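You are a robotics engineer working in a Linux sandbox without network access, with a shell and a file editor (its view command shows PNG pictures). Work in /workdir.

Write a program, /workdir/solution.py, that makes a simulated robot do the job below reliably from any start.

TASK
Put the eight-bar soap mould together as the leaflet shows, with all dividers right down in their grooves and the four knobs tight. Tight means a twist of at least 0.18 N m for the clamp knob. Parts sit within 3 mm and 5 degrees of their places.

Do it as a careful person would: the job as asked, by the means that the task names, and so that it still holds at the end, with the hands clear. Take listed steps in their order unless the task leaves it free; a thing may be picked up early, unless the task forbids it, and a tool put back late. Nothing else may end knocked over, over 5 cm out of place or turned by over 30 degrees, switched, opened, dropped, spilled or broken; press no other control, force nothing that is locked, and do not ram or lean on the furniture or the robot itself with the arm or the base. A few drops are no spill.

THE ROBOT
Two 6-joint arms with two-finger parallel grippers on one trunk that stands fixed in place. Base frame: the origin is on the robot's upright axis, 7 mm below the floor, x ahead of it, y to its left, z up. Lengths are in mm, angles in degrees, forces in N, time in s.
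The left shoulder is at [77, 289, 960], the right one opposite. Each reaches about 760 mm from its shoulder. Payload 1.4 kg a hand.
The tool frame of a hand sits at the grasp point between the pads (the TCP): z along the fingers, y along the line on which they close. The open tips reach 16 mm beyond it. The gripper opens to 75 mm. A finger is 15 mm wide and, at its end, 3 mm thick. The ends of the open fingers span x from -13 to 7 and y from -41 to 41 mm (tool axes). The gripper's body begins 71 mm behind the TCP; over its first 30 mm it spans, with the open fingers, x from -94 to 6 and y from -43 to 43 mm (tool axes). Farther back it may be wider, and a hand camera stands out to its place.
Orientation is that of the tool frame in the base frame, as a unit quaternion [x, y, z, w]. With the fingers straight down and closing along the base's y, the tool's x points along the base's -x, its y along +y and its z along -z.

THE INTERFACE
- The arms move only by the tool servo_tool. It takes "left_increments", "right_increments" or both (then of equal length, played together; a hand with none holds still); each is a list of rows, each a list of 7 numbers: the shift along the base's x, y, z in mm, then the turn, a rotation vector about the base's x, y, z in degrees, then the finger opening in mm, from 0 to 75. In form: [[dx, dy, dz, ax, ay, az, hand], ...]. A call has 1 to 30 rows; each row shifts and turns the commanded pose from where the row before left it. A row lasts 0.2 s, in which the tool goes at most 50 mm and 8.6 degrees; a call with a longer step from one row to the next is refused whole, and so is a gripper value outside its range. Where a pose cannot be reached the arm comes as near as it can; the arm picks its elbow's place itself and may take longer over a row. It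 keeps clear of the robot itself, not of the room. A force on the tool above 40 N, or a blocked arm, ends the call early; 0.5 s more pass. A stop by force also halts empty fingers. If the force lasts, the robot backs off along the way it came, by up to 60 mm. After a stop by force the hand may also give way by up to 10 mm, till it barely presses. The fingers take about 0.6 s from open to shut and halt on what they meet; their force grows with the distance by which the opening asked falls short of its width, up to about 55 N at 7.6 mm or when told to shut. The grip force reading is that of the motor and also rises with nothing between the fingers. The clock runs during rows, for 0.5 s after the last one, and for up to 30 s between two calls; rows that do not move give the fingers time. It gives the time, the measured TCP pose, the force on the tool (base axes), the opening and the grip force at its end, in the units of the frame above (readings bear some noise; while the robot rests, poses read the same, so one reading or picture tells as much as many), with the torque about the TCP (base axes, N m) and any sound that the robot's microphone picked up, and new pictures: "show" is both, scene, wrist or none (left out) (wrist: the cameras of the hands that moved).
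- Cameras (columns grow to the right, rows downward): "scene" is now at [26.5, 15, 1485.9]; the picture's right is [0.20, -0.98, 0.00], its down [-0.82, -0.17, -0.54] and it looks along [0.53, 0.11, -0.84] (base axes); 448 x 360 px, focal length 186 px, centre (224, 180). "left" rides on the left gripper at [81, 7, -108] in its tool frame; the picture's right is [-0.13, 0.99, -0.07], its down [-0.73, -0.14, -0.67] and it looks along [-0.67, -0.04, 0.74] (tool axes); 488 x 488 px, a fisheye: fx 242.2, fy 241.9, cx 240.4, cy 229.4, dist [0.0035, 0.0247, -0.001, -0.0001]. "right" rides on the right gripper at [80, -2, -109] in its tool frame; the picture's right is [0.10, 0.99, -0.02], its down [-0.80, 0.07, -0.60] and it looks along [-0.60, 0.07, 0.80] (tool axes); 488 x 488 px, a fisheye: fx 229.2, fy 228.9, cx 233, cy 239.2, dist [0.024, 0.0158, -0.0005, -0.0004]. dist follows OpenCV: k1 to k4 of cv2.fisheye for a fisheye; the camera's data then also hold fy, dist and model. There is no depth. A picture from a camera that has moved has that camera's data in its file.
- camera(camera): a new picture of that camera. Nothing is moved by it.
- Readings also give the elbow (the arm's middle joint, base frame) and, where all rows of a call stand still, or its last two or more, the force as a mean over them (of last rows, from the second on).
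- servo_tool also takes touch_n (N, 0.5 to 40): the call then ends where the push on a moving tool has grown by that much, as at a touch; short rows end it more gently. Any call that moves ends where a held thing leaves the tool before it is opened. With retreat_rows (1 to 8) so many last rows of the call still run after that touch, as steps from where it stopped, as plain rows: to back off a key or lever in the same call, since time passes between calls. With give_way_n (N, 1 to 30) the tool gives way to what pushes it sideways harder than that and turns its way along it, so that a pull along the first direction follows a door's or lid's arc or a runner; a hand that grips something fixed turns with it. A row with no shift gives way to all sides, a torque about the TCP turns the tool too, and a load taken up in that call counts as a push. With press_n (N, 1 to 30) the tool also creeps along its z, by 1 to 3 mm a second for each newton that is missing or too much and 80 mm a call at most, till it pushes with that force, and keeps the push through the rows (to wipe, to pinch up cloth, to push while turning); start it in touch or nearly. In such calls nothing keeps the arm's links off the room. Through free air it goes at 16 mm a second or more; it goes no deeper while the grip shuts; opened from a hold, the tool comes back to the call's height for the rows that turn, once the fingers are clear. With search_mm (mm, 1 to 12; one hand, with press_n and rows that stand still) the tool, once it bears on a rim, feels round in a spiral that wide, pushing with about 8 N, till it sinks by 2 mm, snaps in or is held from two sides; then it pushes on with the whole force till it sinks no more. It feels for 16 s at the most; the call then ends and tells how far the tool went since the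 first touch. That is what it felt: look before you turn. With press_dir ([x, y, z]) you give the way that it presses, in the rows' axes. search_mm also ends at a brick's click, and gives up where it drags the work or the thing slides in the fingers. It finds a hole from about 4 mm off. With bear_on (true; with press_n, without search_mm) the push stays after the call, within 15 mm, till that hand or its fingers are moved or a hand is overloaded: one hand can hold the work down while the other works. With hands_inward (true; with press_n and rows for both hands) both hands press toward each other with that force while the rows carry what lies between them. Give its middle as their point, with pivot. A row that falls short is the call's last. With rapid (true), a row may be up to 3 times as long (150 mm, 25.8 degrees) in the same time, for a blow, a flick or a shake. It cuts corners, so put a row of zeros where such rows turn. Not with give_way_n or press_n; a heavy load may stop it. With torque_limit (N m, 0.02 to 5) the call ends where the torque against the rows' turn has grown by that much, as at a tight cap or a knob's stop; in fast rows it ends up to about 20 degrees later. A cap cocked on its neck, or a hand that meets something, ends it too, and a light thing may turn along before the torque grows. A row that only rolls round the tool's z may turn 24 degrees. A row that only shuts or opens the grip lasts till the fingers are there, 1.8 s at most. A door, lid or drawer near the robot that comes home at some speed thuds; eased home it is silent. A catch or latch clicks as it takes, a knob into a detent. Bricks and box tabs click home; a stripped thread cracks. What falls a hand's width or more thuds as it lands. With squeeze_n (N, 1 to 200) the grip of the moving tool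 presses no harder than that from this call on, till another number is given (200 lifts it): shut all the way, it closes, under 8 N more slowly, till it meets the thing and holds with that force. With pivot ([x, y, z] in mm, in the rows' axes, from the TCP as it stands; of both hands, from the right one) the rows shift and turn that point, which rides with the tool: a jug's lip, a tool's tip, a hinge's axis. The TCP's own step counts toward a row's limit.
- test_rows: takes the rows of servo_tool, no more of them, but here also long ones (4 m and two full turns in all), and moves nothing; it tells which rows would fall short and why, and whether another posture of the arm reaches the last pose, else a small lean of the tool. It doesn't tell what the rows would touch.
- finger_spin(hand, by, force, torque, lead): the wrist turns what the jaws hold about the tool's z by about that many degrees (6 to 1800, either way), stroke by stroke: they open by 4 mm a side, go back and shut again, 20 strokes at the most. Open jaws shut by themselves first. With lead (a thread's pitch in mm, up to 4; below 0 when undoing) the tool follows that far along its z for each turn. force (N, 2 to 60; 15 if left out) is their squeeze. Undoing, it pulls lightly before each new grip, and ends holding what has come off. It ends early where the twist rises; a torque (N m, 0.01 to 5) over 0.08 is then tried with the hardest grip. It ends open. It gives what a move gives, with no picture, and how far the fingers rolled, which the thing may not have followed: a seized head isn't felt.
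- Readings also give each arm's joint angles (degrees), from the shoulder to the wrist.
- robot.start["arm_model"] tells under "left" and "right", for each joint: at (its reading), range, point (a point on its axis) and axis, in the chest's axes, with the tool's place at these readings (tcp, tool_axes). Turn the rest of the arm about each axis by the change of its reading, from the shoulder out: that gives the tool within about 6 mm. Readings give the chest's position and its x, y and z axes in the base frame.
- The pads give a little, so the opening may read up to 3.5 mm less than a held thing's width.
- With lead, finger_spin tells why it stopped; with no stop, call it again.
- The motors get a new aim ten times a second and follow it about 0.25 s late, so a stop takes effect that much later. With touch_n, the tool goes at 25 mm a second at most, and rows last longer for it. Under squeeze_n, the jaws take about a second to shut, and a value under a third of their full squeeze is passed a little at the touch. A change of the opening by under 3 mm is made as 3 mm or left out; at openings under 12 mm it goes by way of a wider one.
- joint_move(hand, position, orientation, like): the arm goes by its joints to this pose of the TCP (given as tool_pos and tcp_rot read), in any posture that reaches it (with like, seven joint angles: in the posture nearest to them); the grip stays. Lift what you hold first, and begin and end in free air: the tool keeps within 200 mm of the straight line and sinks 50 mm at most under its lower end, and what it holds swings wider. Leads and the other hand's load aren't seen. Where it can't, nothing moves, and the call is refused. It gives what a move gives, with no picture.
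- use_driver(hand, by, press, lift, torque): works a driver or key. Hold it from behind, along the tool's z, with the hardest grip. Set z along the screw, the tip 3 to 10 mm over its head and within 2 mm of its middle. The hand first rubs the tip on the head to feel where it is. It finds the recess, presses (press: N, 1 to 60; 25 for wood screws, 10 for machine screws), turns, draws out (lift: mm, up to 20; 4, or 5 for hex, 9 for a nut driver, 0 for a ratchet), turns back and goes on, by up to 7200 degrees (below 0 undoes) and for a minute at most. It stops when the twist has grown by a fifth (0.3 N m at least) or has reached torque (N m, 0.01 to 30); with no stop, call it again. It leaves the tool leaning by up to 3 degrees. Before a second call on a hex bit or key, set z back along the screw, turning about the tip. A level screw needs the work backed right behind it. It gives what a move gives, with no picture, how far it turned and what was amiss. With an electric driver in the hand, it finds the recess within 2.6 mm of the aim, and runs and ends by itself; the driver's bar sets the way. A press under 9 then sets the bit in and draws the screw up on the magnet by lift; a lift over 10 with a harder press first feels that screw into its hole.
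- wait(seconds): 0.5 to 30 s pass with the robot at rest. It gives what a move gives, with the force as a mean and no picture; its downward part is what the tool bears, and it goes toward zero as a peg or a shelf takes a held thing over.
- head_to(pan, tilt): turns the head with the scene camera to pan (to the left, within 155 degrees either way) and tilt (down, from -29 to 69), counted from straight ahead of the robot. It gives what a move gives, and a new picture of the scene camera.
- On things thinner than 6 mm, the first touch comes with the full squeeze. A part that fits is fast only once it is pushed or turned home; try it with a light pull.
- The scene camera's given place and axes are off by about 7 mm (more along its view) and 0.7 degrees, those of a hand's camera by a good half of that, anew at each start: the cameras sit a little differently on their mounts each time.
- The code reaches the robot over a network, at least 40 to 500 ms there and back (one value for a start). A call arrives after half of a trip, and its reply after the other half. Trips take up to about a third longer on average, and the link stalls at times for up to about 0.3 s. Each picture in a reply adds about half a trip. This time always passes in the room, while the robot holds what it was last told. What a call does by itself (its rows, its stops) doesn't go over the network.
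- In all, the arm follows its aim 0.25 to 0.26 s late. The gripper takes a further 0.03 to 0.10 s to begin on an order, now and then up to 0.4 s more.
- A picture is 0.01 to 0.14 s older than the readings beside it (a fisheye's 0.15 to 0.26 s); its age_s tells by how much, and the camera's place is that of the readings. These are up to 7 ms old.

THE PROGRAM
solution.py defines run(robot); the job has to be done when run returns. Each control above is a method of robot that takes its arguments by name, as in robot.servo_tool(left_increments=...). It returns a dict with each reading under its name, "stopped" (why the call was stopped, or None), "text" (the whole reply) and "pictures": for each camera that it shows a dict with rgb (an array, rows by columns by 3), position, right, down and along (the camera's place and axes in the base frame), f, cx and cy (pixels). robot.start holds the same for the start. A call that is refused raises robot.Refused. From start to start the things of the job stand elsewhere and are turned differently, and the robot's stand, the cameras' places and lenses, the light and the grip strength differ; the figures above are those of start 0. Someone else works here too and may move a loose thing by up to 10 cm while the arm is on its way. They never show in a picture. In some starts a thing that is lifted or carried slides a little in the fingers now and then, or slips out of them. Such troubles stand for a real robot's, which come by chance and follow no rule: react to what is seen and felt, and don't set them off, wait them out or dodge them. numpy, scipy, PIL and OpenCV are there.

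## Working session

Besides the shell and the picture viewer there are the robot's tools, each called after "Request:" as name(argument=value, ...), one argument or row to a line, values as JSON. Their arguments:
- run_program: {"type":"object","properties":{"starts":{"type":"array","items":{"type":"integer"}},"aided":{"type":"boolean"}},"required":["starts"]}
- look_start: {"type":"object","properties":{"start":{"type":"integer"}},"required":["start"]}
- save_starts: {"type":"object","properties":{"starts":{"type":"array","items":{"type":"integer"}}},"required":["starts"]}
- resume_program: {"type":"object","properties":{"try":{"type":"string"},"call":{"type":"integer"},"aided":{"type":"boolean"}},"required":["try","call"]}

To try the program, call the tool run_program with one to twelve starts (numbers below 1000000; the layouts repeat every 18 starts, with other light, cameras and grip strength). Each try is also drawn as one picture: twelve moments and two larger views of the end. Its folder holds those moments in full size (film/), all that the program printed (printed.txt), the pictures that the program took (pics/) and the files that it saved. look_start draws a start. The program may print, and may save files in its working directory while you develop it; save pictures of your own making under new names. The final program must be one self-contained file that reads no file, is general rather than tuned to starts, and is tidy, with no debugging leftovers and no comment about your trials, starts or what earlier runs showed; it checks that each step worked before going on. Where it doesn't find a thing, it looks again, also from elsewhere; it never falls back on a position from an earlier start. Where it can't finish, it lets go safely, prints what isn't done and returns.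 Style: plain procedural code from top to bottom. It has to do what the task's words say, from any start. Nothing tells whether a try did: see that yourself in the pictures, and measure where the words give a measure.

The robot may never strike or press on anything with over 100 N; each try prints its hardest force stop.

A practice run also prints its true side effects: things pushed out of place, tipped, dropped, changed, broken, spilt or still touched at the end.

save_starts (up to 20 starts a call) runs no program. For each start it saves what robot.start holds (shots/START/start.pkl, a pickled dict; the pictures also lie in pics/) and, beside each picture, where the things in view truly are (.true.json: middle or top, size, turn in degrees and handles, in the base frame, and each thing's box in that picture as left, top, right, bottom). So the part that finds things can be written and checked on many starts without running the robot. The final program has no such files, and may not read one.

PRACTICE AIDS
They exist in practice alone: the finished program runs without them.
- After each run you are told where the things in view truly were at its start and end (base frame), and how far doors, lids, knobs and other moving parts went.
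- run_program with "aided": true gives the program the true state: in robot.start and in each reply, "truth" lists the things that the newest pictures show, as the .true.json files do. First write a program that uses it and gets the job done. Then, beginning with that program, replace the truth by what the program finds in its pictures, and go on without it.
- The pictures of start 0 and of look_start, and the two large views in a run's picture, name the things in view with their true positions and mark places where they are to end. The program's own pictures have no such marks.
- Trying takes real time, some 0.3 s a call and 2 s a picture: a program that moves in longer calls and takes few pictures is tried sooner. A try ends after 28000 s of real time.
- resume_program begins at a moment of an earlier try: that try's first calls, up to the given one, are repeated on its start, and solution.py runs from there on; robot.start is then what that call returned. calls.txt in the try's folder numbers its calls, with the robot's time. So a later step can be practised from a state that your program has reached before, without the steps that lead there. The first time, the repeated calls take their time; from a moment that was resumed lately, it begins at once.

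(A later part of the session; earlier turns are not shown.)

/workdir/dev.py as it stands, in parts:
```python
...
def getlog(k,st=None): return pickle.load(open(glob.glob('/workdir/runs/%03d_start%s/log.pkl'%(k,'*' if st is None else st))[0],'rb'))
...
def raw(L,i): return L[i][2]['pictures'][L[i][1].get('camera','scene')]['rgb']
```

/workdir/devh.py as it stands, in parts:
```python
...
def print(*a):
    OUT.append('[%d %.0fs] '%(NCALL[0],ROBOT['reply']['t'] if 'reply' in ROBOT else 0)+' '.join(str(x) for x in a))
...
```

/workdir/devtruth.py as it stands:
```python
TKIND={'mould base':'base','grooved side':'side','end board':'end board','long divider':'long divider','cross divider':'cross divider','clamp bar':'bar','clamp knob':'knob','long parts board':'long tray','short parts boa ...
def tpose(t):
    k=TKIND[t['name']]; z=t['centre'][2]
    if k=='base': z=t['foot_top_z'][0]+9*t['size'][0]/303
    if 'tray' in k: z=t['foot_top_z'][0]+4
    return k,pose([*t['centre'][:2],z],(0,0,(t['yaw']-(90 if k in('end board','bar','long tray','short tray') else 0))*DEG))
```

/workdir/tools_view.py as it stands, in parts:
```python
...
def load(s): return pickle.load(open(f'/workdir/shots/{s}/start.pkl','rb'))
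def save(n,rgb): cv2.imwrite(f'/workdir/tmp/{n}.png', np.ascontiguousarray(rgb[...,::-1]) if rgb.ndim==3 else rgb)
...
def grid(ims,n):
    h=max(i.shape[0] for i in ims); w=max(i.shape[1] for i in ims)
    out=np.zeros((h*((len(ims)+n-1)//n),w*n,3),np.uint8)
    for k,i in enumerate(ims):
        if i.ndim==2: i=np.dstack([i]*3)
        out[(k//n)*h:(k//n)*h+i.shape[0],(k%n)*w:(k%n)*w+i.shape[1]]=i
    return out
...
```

Request:
run_program(
  starts=[180,181,183,184,185,187,188,189,190,193,194,195],
  aided=true,
)

```text
start 180: the program ran to its end; ended at 83 s after 38 calls; force stops 0; side effects: none; picture: runs/013_start180/film.png
truly, at the start (base frame, mm): mould base middle [423.0, 66.0, 791.0], turned -88.0 degrees; grooved side middle [404.0, 344.0, 777.0], turned -162.0 degrees; clamp bar middle [396.0, 487.0, 760.0], turned -73.0 degrees; grooved side middle [418.0, 302.0, 777.0], turned -162.0 degrees; clamp bar middle [377.0, 426.0, 760.0], turned -77.0 degrees; long divider middle [391.0, 385.0, 777.0], turned -162.0 degrees; end board middle [476.0, -158.0, 777.0], turned 98.0 degrees; end board middle [482.0, -201.0, 777.0], turned 98.0 degrees; cross divider middle [490.0, -259.0, 777.0], turned -175.0 degrees; cross divider middle [495.0, -287.0, 777.0], turned -172.0 degrees; cross divider middle [488.0, -318.0, 777.0], turned -169.0 degrees; clamp knob middle [308.0, -156.0, 757.0], turned 25.0 degrees; clamp knob middle [369.0, -229.0, 764.0], turned -92.0 degrees; clamp knob middle [373.0, -281.0, 764.0], turned 162.0 degrees; clamp knob middle [357.0, -353.0, 764.0], turned -157.0 degrees; long parts board middle [390.0, 386.0, 759.0], turned -72.0 degrees
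truly, at the end (base frame, mm): mould base middle [423.0, 66.0, 791.0], turned -88.0 degrees; grooved side middle [404.0, 344.0, 777.0], turned -162.0 degrees; clamp bar middle [396.0, 487.0, 760.0], turned -73.0 degrees; grooved side middle [418.0, 302.0, 777.0], turned -162.0 degrees; clamp bar middle [377.0, 426.0, 760.0], turned -77.0 degrees; long divider middle [391.0, 385.0, 777.0], turned -162.0 degrees; end board middle [476.0, -158.0, 777.0], turned 98.0 degrees; end board middle [482.0, -201.0, 777.0], turned 98.0 degrees; cross divider middle [490.0, -259.0, 777.0], turned -175.0 degrees; cross divider middle [495.0, -287.0, 777.0], turned -172.0 degrees; cross divider middle [488.0, -318.0, 777.0], turned -169.0 degrees; clamp knob middle [308.0, -156.0, 757.0], turned 25.0 degrees; clamp knob middle [369.0, -229.0, 764.0], turned -92.0 degrees; clamp knob middle [373.0, -281.0, 764.0], turned 162.0 degrees; clamp knob middle [357.0, -353.0, 764.0], turned -157.0 degrees; long parts board middle [390.0, 386.0, 759.0], turned -72.0 degrees
[38 83s] scale 0.9993066841450812 18
[38 83s] real 69 cpu 8

start 181: the program ran to its end; ended at 87 s after 38 calls; force stops 0; side effects: none; picture: runs/013_start181/film.png
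truly, at the start (base frame, mm): mould base middle [430.0, 41.0, 787.0], turned 76.0 degrees; grooved side middle [566.0, 286.0, 774.0], turned -1.0 degrees; clamp bar middle [538.0, 446.0, 757.0], turned 97.0 degrees; grooved side middle [529.0, 243.0, 774.0], turned -179.0 degrees; clamp bar middle [520.0, 375.0, 757.0], turned 90.0 degrees; long divider middle [536.0, 337.0, 774.0], turned 178.0 degrees; end board middle [504.0, -187.0, 774.0], turned 80.0 degrees; end board middle [497.0, -228.0, 774.0], turned -101.0 degrees; cross divider middle [467.0, -261.0, 774.0], turned 154.0 degrees; cross divider middle [483.0, -311.0, 774.0], turned 170.0 degrees; cross divider middle [487.0, -338.0, 774.0], turned 169.0 degrees; clamp knob middle [376.0, -161.0, 761.0], turned 126.0 degrees; clamp knob middle [352.0, -195.0, 761.0], turned -55.0 degrees; clamp knob middle [359.0, -283.0, 761.0], turned 73.0 degrees; clamp knob middle [266.0, -326.0, 753.0], turned -42.0 degrees; short parts board middle [461.0, -264.0, 756.0], turned -100.0 degrees
truly, at the end (base frame, mm): mould base middle [430.0, 41.0, 787.0], turned 76.0 degrees; grooved side middle [566.0, 286.0, 774.0], turned -1.0 degrees; clamp bar middle [538.0, 446.0, 757.0], turned 97.0 degrees; grooved side middle [529.0, 243.0, 774.0], turned -179.0 degrees; clamp bar middle [520.0, 375.0, 757.0], turned 90.0 degrees; long divider middle [536.0, 337.0, 774.0], turned 178.0 degrees; end board middle [504.0, -187.0, 774.0], turned 80.0 degrees; end board middle [497.0, -228.0, 774.0], turned -101.0 degrees; cross divider middle [467.0, -261.0, 774.0], turned 154.0 degrees; cross divider middle [483.0, -311.0, 774.0], turned 170.0 degrees; cross divider middle [487.0, -338.0, 774.0], turned 169.0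 degrees; clamp knob middle [376.0, -161.0, 761.0], turned 126.0 degrees; clamp knob middle [352.0, -195.0, 761.0], turned -55.0 degrees; clamp knob middle [359.0, -283.0, 761.0], turned 73.0 degrees; clamp knob middle [266.0, -326.0, 753.0], turned -42.0 degrees; short parts board middle [461.0, -264.0, 756.0], turned -100.0 degrees
[38 87s] scale 0.966927159041494 18
[38 87s] real 70 cpu 7

start 183: the program ran to its end; ended at 85 s after 38 calls; force stops 0; side effects: none; picture: runs/013_start183/film.png
truly, at the start (base frame, mm): mould base middle [466.0, 141.0, 790.0], turned -82.0 degrees; grooved side middle [409.0, 399.0, 776.0], turned -172.0 degrees; clamp bar middle [360.0, 546.0, 758.0], turned 94.0 degrees; grooved side middle [414.0, 357.0, 776.0], turned -175.0 degrees; clamp bar middle [395.0, 494.0, 758.0], turned 96.0 degrees; long divider middle [399.0, 449.0, 776.0], turned -174.0 degrees; end board middle [505.0, -97.0, 776.0], turned 97.0 degrees; end board middle [514.0, -140.0, 776.0], turned 97.0 degrees; cross divider middle [518.0, -166.0, 776.0], turned -171.0 degrees; cross divider middle [525.0, -210.0, 776.0], turned -171.0 degrees; cross divider middle [532.0, -254.0, 776.0], turned -171.0 degrees; clamp knob middle [355.0, -111.0, 762.0], turned 176.0 degrees; clamp knob middle [391.0, -148.0, 762.0], turned -19.0 degrees; clamp knob middle [379.0, -221.0, 762.0], turned -34.0 degrees; clamp knob middle [401.0, -275.0, 762.0], turned -68.0 degrees; long parts board middle [399.0, 450.0, 757.0], turned -84.0 degrees
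truly, at the end (base frame, mm): mould base middle [466.0, 141.0, 790.0], turned -82.0 degrees; grooved side middle [409.0, 399.0, 776.0], turned -172.0 degrees; clamp bar middle [360.0, 546.0, 758.0], turned 94.0 degrees; grooved side middle [414.0, 357.0, 776.0], turned -175.0 degrees; clamp bar middle [395.0, 494.0, 758.0], turned 96.0 degrees; long divider middle [399.0, 449.0, 776.0], turned -174.0 degrees; end board middle [505.0, -97.0, 776.0], turned 97.0 degrees; end board middle [514.0, -140.0, 776.0], turned 97.0 degrees; cross divider middle [518.0, -166.0, 776.0], turned -171.0 degrees; cross divider middle [525.0, -210.0, 776.0], turned -171.0 degrees; cross divider middle [532.0, -254.0, 776.0], turned -171.0 degrees; clamp knob middle [355.0, -111.0, 762.0], turned 176.0 degrees; clamp knob middle [391.0, -148.0, 762.0], turned -19.0 degrees; clamp knob middle [379.0, -221.0, 762.0], turned -34.0 degrees; clamp knob middle [401.0, -275.0, 762.0], turned -68.0 degrees; long parts board middle [399.0, 450.0, 757.0], turned -84.0 degrees
[38 85s] scale 1.0273104395642478 18
[38 85s] real 73 cpu 9

start 184: the program ran to its end; ended at 85 s after 38 calls; force stops 0; side effects: none; picture: runs/013_start184/film.png
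truly, at the start (base frame, mm): mould base middle [456.0, -63.0, 780.0], turned -114.0 degrees; grooved side middle [485.0, 214.0, 766.0], turned 167.0 degrees; clamp bar middle [499.0, 360.0, 749.0], turned 77.0 degrees; grooved side middle [474.0, 173.0, 766.0], turned 166.0 degrees; clamp bar middle [505.0, 297.0, 749.0], turned 76.0 degrees; long divider middle [495.0, 256.0, 766.0], turned 166.0 degrees; end board middle [416.0, -276.0, 766.0], turned 87.0 degrees; end board middle [401.0, -336.0, 766.0], turned 85.0 degrees; cross divider middle [404.0, -367.0, 766.0], turned 173.0 degrees; cross divider middle [393.0, -421.0, 766.0], turned 175.0 degrees; cross divider middle [376.0, -438.0, 766.0], turned 173.0 degrees; clamp knob middle [280.0, -284.0, 753.0], turned 31.0 degrees; clamp knob middle [265.0, -326.0, 753.0], turned -117.0 degrees; clamp knob middle [259.0, -396.0, 753.0], turned -115.0 degrees; clamp knob middle [240.0, -460.0, 753.0], turned -13.0 degrees; short parts board middle [367.0, -375.0, 748.0], turned -95.0 degrees
truly, at the end (base frame, mm): mould base middle [456.0, -63.0, 780.0], turned -114.0 degrees; grooved side middle [485.0, 214.0, 766.0], turned 167.0 degrees; clamp bar middle [499.0, 360.0, 749.0], turned 77.0 degrees; grooved side middle [474.0, 173.0, 766.0], turned 166.0 degrees; clamp bar middle [505.0, 297.0, 749.0], turned 76.0 degrees; long divider middle [495.0, 256.0, 766.0], turned 166.0 degrees; end board middle [416.0, -276.0, 766.0], turned 87.0 degrees; end board middle [401.0, -336.0, 766.0], turned 85.0 degrees; cross divider middle [404.0, -367.0, 766.0], turned 173.0 degrees; cross divider middle [393.0, -421.0, 766.0], turned 175.0 degrees; cross divider middle [376.0, -438.0, 766.0], turned 173.0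 degrees; clamp knob middle [280.0, -284.0, 753.0], turned 31.0 degrees; clamp knob middle [265.0, -326.0, 753.0], turned -117.0 degrees; clamp knob middle [259.0, -396.0, 753.0], turned -115.0 degrees; clamp knob middle [240.0, -460.0, 753.0], turned -13.0 degrees; short parts board middle [367.0, -375.0, 748.0], turned -95.0 degrees
[38 85s] scale 0.9822409736411186 18
[38 85s] real 72 cpu 8

start 185: the program ran to its end; ended at 93 s after 38 calls; force stops 0; side effects: none; picture: runs/013_start185/film.png
truly, at the start (base frame, mm): mould base middle [471.0, 150.0, 774.0], turned -91.0 degrees; grooved side middle [441.0, 413.0, 761.0], turned 169.0 degrees; clamp bar middle [404.0, 575.0, 743.0], turned -106.0 degrees; grooved side middle [440.0, 364.0, 761.0], turned 166.0 degrees; clamp bar middle [444.0, 504.0, 743.0], turned 85.0 degrees; long divider middle [449.0, 455.0, 760.0], turned 169.0 degrees; end board middle [490.0, -78.0, 761.0], turned 93.0 degrees; end board middle [552.0, -27.0, 753.0], turned -89.0 degrees; cross divider middle [508.0, -144.0, 760.0], turned -170.0 degrees; cross divider middle [497.0, -206.0, 760.0], turned -177.0 degrees; cross divider middle [500.0, -248.0, 760.0], turned -177.0 degrees; clamp knob middle [346.0, -98.0, 747.0], turned 36.0 degrees; clamp knob middle [438.0, -123.0, 747.0], turned 136.0 degrees; clamp knob middle [348.0, -143.0, 747.0], turned -5.0 degrees; clamp knob middle [381.0, -281.0, 747.0], turned -120.0 degrees; long parts board middle [449.0, 456.0, 742.0], turned -101.0 degrees
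truly, at the end (base frame, mm): mould base middle [471.0, 150.0, 774.0], turned -91.0 degrees; grooved side middle [441.0, 413.0, 761.0], turned 169.0 degrees; clamp bar middle [404.0, 575.0, 743.0], turned -106.0 degrees; grooved side middle [440.0, 364.0, 761.0], turned 166.0 degrees; clamp bar middle [444.0, 504.0, 743.0], turned 85.0 degrees; long divider middle [449.0, 455.0, 760.0], turned 169.0 degrees; end board middle [490.0, -78.0, 761.0], turned 93.0 degrees; end board middle [552.0, -27.0, 753.0], turned -89.0 degrees; cross divider middle [508.0, -144.0, 760.0], turned -170.0 degrees; cross divider middle [497.0, -206.0, 760.0], turned -177.0 degrees; cross divider middle [500.0, -248.0, 760.0], turned -177.0 degrees; clamp knob middle [346.0, -98.0, 747.0], turned 36.0 degrees; clamp knob middle [438.0, -123.0, 747.0], turned 136.0 degrees; clamp knob middle [348.0, -143.0, 747.0], turned -5.0 degrees; clamp knob middle [381.0, -281.0, 747.0], turned -120.0 degrees; long parts board middle [449.0, 456.0, 742.0], turned -101.0 degrees
[38 93s] scale 0.9770174130763709 18
[38 93s] real 75 cpu 8

start 187: the program ran to its end; ended at 22 s after 10 calls; force stops 0; side effects: none; picture: runs/013_start187/film.png
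truly, at the start (base frame, mm): mould base middle [377.0, 251.0, 791.0], turned -74.0 degrees; grooved side middle [297.0, 530.0, 778.0], turned 171.0 degrees; clamp bar middle [320.0, 662.0, 762.0], turned 79.0 degrees; grooved side middle [287.0, 496.0, 778.0], turned 169.0 degrees; clamp bar middle [311.0, 615.0, 762.0], turned 79.0 degrees; long divider middle [303.0, 576.0, 778.0], turned 169.0 degrees; end board middle [458.0, 91.0, 778.0], turned -75.0 degrees; end board middle [447.0, 38.0, 778.0], turned 115.0 degrees; cross divider middle [471.0, 7.0, 778.0], turned -167.0 degrees; cross divider middle [488.0, -35.0, 778.0], turned -163.0 degrees; cross divider middle [487.0, -95.0, 778.0], turned -168.0 degrees; clamp knob middle [353.0, 42.0, 766.0], turned -167.0 degrees; clamp knob middle [343.0, -24.0, 766.0], turned 137.0 degrees; clamp knob middle [371.0, -60.0, 766.0], turned 108.0 degrees; clamp knob middle [340.0, -149.0, 759.0], turned -62.0 degrees; long parts board middle [303.0, 577.0, 761.0], turned -101.0 degrees
truly, at the end (base frame, mm): mould base middle [377.0, 251.0, 791.0], turned -74.0 degrees; grooved side middle [297.0, 530.0, 778.0], turned 171.0 degrees; clamp bar middle [320.0, 662.0, 762.0], turned 79.0 degrees; grooved side middle [287.0, 496.0, 778.0], turned 169.0 degrees; clamp bar middle [311.0, 615.0, 762.0], turned 79.0 degrees; long divider middle [303.0, 576.0, 778.0], turned 169.0 degrees; end board middle [458.0, 91.0, 778.0], turned -75.0 degrees; end board middle [447.0, 38.0, 778.0], turned 115.0 degrees; cross divider middle [471.0, 7.0, 778.0], turned -167.0 degrees; cross divider middle [488.0, -35.0, 778.0], turned -163.0 degrees; cross divider middle [487.0, -95.0, 778.0], turned -168.0 degrees; clamp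 knob middle [353.0, 42.0, 766.0], turned -167.0 degrees; clamp knob middle [343.0, -24.0, 766.0], turned 137.0 degrees; clamp knob middle [371.0, -60.0, 766.0], turned 108.0 degrees; clamp knob middle [340.0, -149.0, 759.0], turned -62.0 degrees; long parts board middle [303.0, 577.0, 761.0], turned -101.0 degrees
 'short tray')[:3,3].copy(); c[2]=b[2]+20
      ~~~~~^^^^^^^^^^^^^^^^^^^^^^^^^^^^^^^^^^^^^^^^^^^^
  File "solution.py", line 367, in place
    return place(BODY[name]["parent"]) @ BODY[name]["pose"] @ pose(step[:3], step[3:])
                 ~~~~^^^^^^
KeyError: 'short tray'

[10 22s] real 19 cpu 2

start 188: the program ran to its end; ended at 84 s after 38 calls; force stops 0; side effects: none; picture: runs/013_start188/film.png
truly, at the start (base frame, mm): mould base middle [511.0, 107.0, 786.0], turned -98.0 degrees; grooved side middle [493.0, 386.0, 772.0], turned 172.0 degrees; clamp bar middle [509.0, 535.0, 754.0], turned 91.0 degrees; grooved side middle [486.0, 342.0, 772.0], turned 172.0 degrees; clamp bar middle [518.0, 467.0, 754.0], turned 79.0 degrees; long divider middle [499.0, 429.0, 772.0], turned 172.0 degrees; end board middle [469.0, -103.0, 772.0], turned 81.0 degrees; end board middle [462.0, -147.0, 772.0], turned 81.0 degrees; cross divider middle [455.0, -190.0, 772.0], turned 171.0 degrees; cross divider middle [449.0, -234.0, 772.0], turned 171.0 degrees; cross divider middle [442.0, -277.0, 772.0], turned -24.0 degrees; clamp knob middle [313.0, -77.0, 759.0], turned 120.0 degrees; clamp knob middle [340.0, -117.0, 759.0], turned -86.0 degrees; clamp knob middle [305.0, -216.0, 759.0], turned -164.0 degrees; clamp knob middle [303.0, -260.0, 759.0], turned 107.0 degrees; long parts board middle [499.0, 430.0, 753.0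], turned -98.0 degrees
truly, at the end (base frame, mm): mould base middle [511.0, 107.0, 786.0], turned -98.0 degrees; grooved side middle [493.0, 386.0, 772.0], turned 172.0 degrees; clamp bar middle [509.0, 535.0, 754.0], turned 91.0 degrees; grooved side middle [486.0, 342.0, 772.0], turned 172.0 degrees; clamp bar middle [518.0, 467.0, 754.0], turned 79.0 degrees; long divider middle [499.0, 429.0, 772.0], turned 172.0 degrees; end board middle [469.0, -103.0, 772.0], turned 81.0 degrees; end board middle [462.0, -147.0, 772.0], turned 81.0 degrees; cross divider middle [455.0, -190.0, 772.0], turned 171.0 degrees; cross divider middle [449.0, -234.0, 772.0], turned 171.0 degrees; cross divider middle [442.0, -277.0, 772.0], turned -24.0 degrees; clamp knob middle [313.0, -77.0, 759.0], turned 120.0 degrees; clamp knob middle [340.0, -117.0, 759.0], turned -86.0 degrees; clamp knob middle [305.0, -216.0, 759.0], turned -164.0 degrees; clamp knob middle [303.0, -260.0, 759.0], turned 107.0 degrees; long parts board middle [499.0, 430.0, 753.0], turned -98.0 degrees
[38 84s] scale 1.0111321053431395 18
[38 84s] real 71 cpu 9

start 189: the program ran to its end; ended at 83 s after 38 calls; force stops 0; side effects: none; picture: runs/013_start189/film.png
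truly, at the start (base frame, mm): mould base middle [458.0, 121.0, 787.0], turned -178.0 degrees; grooved side middle [447.0, 370.0, 773.0], turned -176.0 degrees; clamp bar middle [424.0, 528.0, 756.0], turned 83.0 degrees; grooved side middle [462.0, 322.0, 773.0], turned -2.0 degrees; clamp bar middle [441.0, 456.0, 756.0], turned 94.0 degrees; long divider middle [444.0, 413.0, 773.0], turned -176.0 degrees; end board middle [516.0, -100.0, 773.0], turned 98.0 degrees; end board middle [522.0, -143.0, 773.0], turned 98.0 degrees; cross divider middle [528.0, -186.0, 773.0], turned -157.0 degrees; cross divider middle [535.0, -229.0, 773.0], turned -172.0 degrees; cross divider middle [541.0, -254.0, 773.0], turned -170.0 degrees; clamp knob middle [388.0, -134.0, 760.0], turned 146.0 degrees; clamp knob middle [404.0, -183.0, 760.0], turned -137.0 degrees; clamp knob middle [418.0, -225.0, 760.0], turned -145.0 degrees; clamp knob middle [402.0, -271.0, 760.0], turned -12.0 degrees; long parts board middle [444.0, 414.0, 755.0], turned -86.0 degrees
truly, at the end (base frame, mm): mould base middle [458.0, 121.0, 787.0], turned -178.0 degrees; grooved side middle [447.0, 370.0, 773.0], turned -176.0 degrees; clamp bar middle [424.0, 528.0, 756.0], turned 83.0 degrees; grooved side middle [462.0, 322.0, 773.0], turned -2.0 degrees; clamp bar middle [441.0, 456.0, 756.0], turned 94.0 degrees; long divider middle [444.0, 413.0, 773.0], turned -176.0 degrees; end board middle [516.0, -100.0, 773.0], turned 98.0 degrees; end board middle [522.0, -143.0, 773.0], turned 98.0 degrees; cross divider middle [528.0, -186.0, 773.0], turned -157.0 degrees; cross divider middle [535.0, -229.0, 773.0], turned -172.0 degrees; cross divider middle [541.0, -254.0, 773.0], turned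 -170.0 degrees; clamp knob middle [388.0, -134.0, 760.0], turned 146.0 degrees; clamp knob middle [404.0, -183.0, 760.0], turned -137.0 degrees; clamp knob middle [418.0, -225.0, 760.0], turned -145.0 degrees; clamp knob middle [402.0, -271.0, 760.0], turned -12.0 degrees; long parts board middle [444.0, 414.0, 755.0], turned -86.0 degrees
[38 83s] scale 0.9998820625667484 18
[38 83s] real 71 cpu 9

start 190: the program ran to its end; ended at 92 s after 38 calls; force stops 0; side effects: none; picture: runs/013_start190/film.png
truly, at the start (base frame, mm): mould base middle [393.0, 152.0, 796.0], turned -7.0 degrees; grooved side middle [436.0, 398.0, 781.0], turned -175.0 degrees; clamp bar middle [356.0, 550.0, 762.0], turned -94.0 degrees; grooved side middle [442.0, 349.0, 781.0], turned 2.0 degrees; clamp bar middle [447.0, 492.0, 762.0], turned 84.0 degrees; long divider middle [431.0, 426.0, 781.0], turned -175.0 degrees; end board middle [471.0, -45.0, 781.0], turned 94.0 degrees; end board middle [475.0, -91.0, 781.0], turned 94.0 degrees; cross divider middle [478.0, -138.0, 781.0], turned -176.0 degrees; cross divider middle [476.0, -172.0, 781.0], turned -175.0 degrees; cross divider middle [498.0, -231.0, 781.0], turned -11.0 degrees; clamp knob middle [348.0, -48.0, 767.0], turned 21.0 degrees; clamp knob middle [327.0, -106.0, 767.0], turned -144.0 degrees; clamp knob middle [333.0, -171.0, 767.0], turned -92.0 degrees; clamp knob middle [340.0, -255.0, 767.0], turned -29.0 degrees; short parts board middle [446.0, -139.0, 761.0], turned -86.0 degrees
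truly, at the end (base frame, mm): mould base middle [393.0, 152.0, 796.0], turned -7.0 degrees; grooved side middle [436.0, 398.0, 781.0], turned -175.0 degrees; clamp bar middle [356.0, 550.0, 762.0], turned -94.0 degrees; grooved side middle [442.0, 349.0, 781.0], turned 2.0 degrees; clamp bar middle [447.0, 492.0, 762.0], turned 84.0 degrees; long divider middle [431.0, 426.0, 781.0], turned -175.0 degrees; end board middle [471.0, -45.0, 781.0], turned 94.0 degrees; end board middle [475.0, -91.0, 781.0], turned 94.0 degrees; cross divider middle [478.0, -138.0, 781.0], turned -176.0 degrees; cross divider middle [476.0, -172.0, 781.0], turned -175.0 degrees; cross divider middle [498.0, -231.0, 781.0], turned -11.0 degrees; clamp knob middle [348.0, -48.0, 767.0], turned 21.0 degrees; clamp knob middle [327.0, -106.0, 767.0], turned -144.0 degrees; clamp knob middle [333.0, -171.0, 767.0], turned -92.0 degrees; clamp knob middle [340.0, -255.0, 767.0], turned -29.0 degrees; long parts board middle [426.0, 446.0, 761.0], turned -90.0 degrees
[38 91s] scale 1.0725119743590343 18
[38 91s] real 75 cpu 8

start 193: the program ran to its end; ended at 23 s after 10 calls; force stops 0; side effects: none; picture: runs/013_start193/film.png
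truly, at the start (base frame, mm): mould base middle [365.0, 227.0, 773.0], turned -70.0 degrees; grooved side middle [317.0, 477.0, 760.0], turned -162.0 degrees; clamp bar middle [226.0, 614.0, 741.0], turned 114.0 degrees; grooved side middle [331.0, 415.0, 760.0], turned -164.0 degrees; clamp bar middle [277.0, 539.0, 744.0], turned 105.0 degrees; long divider middle [302.0, 501.0, 760.0], turned -165.0 degrees; end board middle [434.0, 24.0, 760.0], turned 102.0 degrees; end board middle [426.0, -47.0, 760.0], turned 105.0 degrees; cross divider middle [444.0, -71.0, 760.0], turned -163.0 degrees; cross divider middle [447.0, -124.0, 760.0], turned -165.0 degrees; cross divider middle [458.0, -163.0, 760.0], turned -148.0 degrees; clamp knob middle [316.0, -39.0, 748.0], turned 110.0 degrees; clamp knob middle [319.0, -82.0, 748.0], turned -176.0 degrees; clamp knob middle [327.0, -131.0, 748.0], turned -126.0 degrees; clamp knob middle [283.0, -200.0, 740.0], turned 5.0 degrees; soap mould leaflet middle [630.0, 239.0, 865.0], turned -76.0 degrees
truly, at the end (base frame, mm): mould base middle [365.0, 227.0, 773.0], turned -70.0 degrees; grooved side middle [317.0, 477.0, 760.0], turned -162.0 degrees; clamp bar middle [226.0, 614.0, 741.0], turned 114.0 degrees; grooved side middle [331.0, 415.0, 760.0], turned -164.0 degrees; clamp bar middle [277.0, 539.0, 744.0], turned 105.0 degrees; long divider middle [302.0, 501.0, 760.0], turned -165.0 degrees; end board middle [434.0, 24.0, 760.0], turned 102.0 degrees; end board middle [426.0, -47.0, 760.0], turned 105.0 degrees; cross divider middle [444.0, -71.0, 760.0], turned -163.0 degrees; cross divider middle [447.0, -124.0, 760.0], turned -165.0 degrees; cross divider middle [458.0, -163.0, 760.0], turned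 -148.0 degrees; clamp knob middle [316.0, -39.0, 748.0], turned 110.0 degrees; clamp knob middle [319.0, -82.0, 748.0], turned -176.0 degrees; clamp knob middle [327.0, -131.0, 748.0], turned -126.0 degrees; clamp knob middle [283.0, -200.0, 740.0], turned 5.0 degrees; long parts board middle [302.0, 502.0, 743.0], turned -75.0 degrees
 'short tray')[:3,3].copy(); c[2]=b[2]+20
      ~~~~~^^^^^^^^^^^^^^^^^^^^^^^^^^^^^^^^^^^^^^^^^^^^
  File "solution.py", line 367, in place
    return place(BODY[name]["parent"]) @ BODY[name]["pose"] @ pose(step[:3], step[3:])
                 ~~~~^^^^^^
KeyError: 'short tray'

[10 23s] real 19 cpu 2

start 194: the program ran to its end; ended at 85 s after 38 calls; force stops 0; side effects: none; picture: runs/013_start194/film.png
truly, at the start (base frame, mm): mould base middle [470.0, 133.0, 781.0], turned -109.0 degrees; grooved side middle [427.0, 404.0, 767.0], turned 173.0 degrees; clamp bar middle [477.0, 546.0, 750.0], turned -111.0 degrees; grooved side middle [439.0, 354.0, 767.0], turned 169.0 degrees; clamp bar middle [464.0, 479.0, 750.0], turned 79.0 degrees; long divider middle [456.0, 438.0, 767.0], turned 169.0 degrees; end board middle [516.0, -115.0, 767.0], turned 85.0 degrees; end board middle [512.0, -157.0, 767.0], turned 85.0 degrees; cross divider middle [508.0, -199.0, 767.0], turned 175.0 degrees; cross divider middle [496.0, -252.0, 767.0], turned 176.0 degrees; cross divider middle [501.0, -284.0, 767.0], turned 175.0 degrees; clamp knob middle [403.0, -94.0, 754.0], turned 92.0 degrees; clamp knob middle [373.0, -163.0, 754.0], turned -154.0 degrees; clamp knob middle [343.0, -213.0, 749.0], turned -59.0 degrees; clamp knob middle [373.0, -250.0, 754.0], turned -174.0 degrees; long parts board middle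 [456.0, 439.0, 749.0], turned -101.0 degrees
truly, at the end (base frame, mm): mould base middle [470.0, 133.0, 781.0], turned -109.0 degrees; grooved side middle [427.0, 404.0, 767.0], turned 173.0 degrees; clamp bar middle [477.0, 546.0, 750.0], turned -111.0 degrees; grooved side middle [439.0, 354.0, 767.0], turned 169.0 degrees; clamp bar middle [464.0, 479.0, 750.0], turned 79.0 degrees; long divider middle [456.0, 438.0, 767.0], turned 169.0 degrees; end board middle [516.0, -115.0, 767.0], turned 85.0 degrees; end board middle [512.0, -157.0, 767.0], turned 85.0 degrees; cross divider middle [508.0, -199.0, 767.0], turned 175.0 degrees; cross divider middle [496.0, -252.0, 767.0], turned 176.0 degrees; cross divider middle [501.0, -284.0, 767.0], turned 175.0 degrees; clamp knob middle [403.0, -94.0, 754.0], turned 92.0 degrees; clamp knob middle [373.0, -163.0, 754.0], turned -154.0 degrees; clamp knob middle [343.0, -213.0, 749.0], turned -59.0 degrees; clamp knob middle [373.0, -250.0, 754.0], turned -174.0 degrees; long parts board middle [456.0, 439.0, 749.0], turned -101.0 degrees
[38 85s] scale 0.9793265207166226 18
[38 85s] real 70 cpu 8

start 195: the program ran to its end; ended at 99 s after 41 calls; force stops 0; side effects: none; picture: runs/013_start195/film.png
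truly, at the start (base frame, mm): mould base middle [507.0, 205.0, 791.0], turned 173.0 degrees; grooved side middle [434.0, 531.0, 778.0], turned -174.0 degrees; clamp bar middle [388.0, 666.0, 761.0], turned -83.0 degrees; grooved side middle [449.0, 480.0, 778.0], turned -178.0 degrees; clamp bar middle [421.0, 601.0, 761.0], turned 96.0 degrees; long divider middle [445.0, 567.0, 777.0], turned -173.0 degrees; end board middle [581.0, 37.0, 778.0], turned 91.0 degrees; end board middle [577.0, -24.0, 778.0], turned 90.0 degrees; cross divider middle [582.0, -46.0, 777.0], turned -179.0 degrees; cross divider middle [565.0, -67.0, 777.0], turned -179.0 degrees; cross divider middle [583.0, -129.0, 777.0], turned -179.0 degrees; clamp knob middle [440.0, 47.0, 765.0], turned 20.0 degrees; clamp knob middle [438.0, -4.0, 765.0], turned 90.0 degrees; clamp knob middle [453.0, -69.0, 765.0], turned -65.0 degrees; clamp knob middle [441.0, -146.0, 765.0], turned 139.0 degrees; long parts board middle [445.0, 568.0, 760.0], turned -83.0 degrees
truly, at the end (base frame, mm): mould base middle [507.0, 205.0, 791.0], turned 173.0 degrees; grooved side middle [434.0, 531.0, 778.0], turned -174.0 degrees; clamp bar middle [388.0, 666.0, 761.0], turned -83.0 degrees; grooved side middle [449.0, 480.0, 778.0], turned -178.0 degrees; clamp bar middle [421.0, 601.0, 761.0], turned 96.0 degrees; long divider middle [445.0, 567.0, 777.0], turned -173.0 degrees; end board middle [581.0, 37.0, 778.0], turned 91.0 degrees; end board middle [577.0, -24.0, 778.0], turned 90.0 degrees; cross divider middle [582.0, -46.0, 777.0], turned -179.0 degrees; cross divider middle [565.0, -67.0, 777.0], turned -179.0 degrees; cross divider middle [583.0, -129.0, 777.0], turned -179.0 degrees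; clamp knob middle [440.0, 47.0, 765.0], turned 20.0 degrees; clamp knob middle [438.0, -4.0, 765.0], turned 90.0 degrees; clamp knob middle [453.0, -69.0, 765.0], turned -65.0 degrees; clamp knob middle [441.0, -146.0, 765.0], turned 139.0 degrees; long parts board middle [445.0, 568.0, 760.0], turned -83.0 degrees
[41 99s] scale 0.9583304671723244 18
[41 99s] real 79 cpu 8
```

```bash
cd /workdir; ls -la --time-style=full-iso runs/013_start*/log.pkl | cut -c24-
```

```text
t 17627244 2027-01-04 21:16:43.216343255 +0000 runs/013_start180/log.pkl
t 17633685 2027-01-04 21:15:34.856346325 +0000 runs/013_start181/log.pkl
t 17641947 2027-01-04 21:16:24.644344089 +0000 runs/013_start183/log.pkl
t 17620039 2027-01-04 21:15:50.872345606 +0000 runs/013_start184/log.pkl
t 17642791 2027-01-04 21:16:37.716343502 +0000 runs/013_start185/log.pkl
t  5503667 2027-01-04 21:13:58.537138523 +0000 runs/013_start187/log.pkl
t 17628247 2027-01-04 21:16:36.048343577 +0000 runs/013_start188/log.pkl
t 17627436 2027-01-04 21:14:51.048348292 +0000 runs/013_start189/log.pkl
t 17667564 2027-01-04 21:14:42.112348694 +0000 runs/013_start190/log.pkl
t  5523711 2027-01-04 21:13:57.932350678 +0000 runs/013_start193/log.pkl
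t 17628502 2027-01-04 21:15:45.045999623 +0000 runs/013_start194/log.pkl
t 17655301 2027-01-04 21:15:43.112345954 +0000 runs/013_start195/log.pkl
```

```bash
cd /workdir && python - <<'E'
from dev import *
ims=[]
for st in [180,181,183,184,185,187,188,189,190,193,194,195]:
    L=getlog(13,st); i=[i for i,e in enumerate(L) if e[0]=='camera'][0]
    ims.append(raw(L,i)[40:290]); print(st,L[0][2]['head pan, tilt'],end=' ')
for st in [6,11,12,16,17,20]: ims.append(load(st)['pictures']['scene']['rgb'][40:290])
save('a',grid(ims,3))
E
```

```text
180 [8.5, 52.1] 181 [2.7, 60.1] 183 [18.0, 56.0] 184 [-11.0, 48.4] 185 [5.3, 49.8] 187 [35.0, 55.8] 188 [6.9, 59.8] 189 [19.6, 67.8] 190 [21.3, 68.8] 193 [28.0, 63.1] 194 [14.4, 68.8] 195 [13.7, 59.6] 
```

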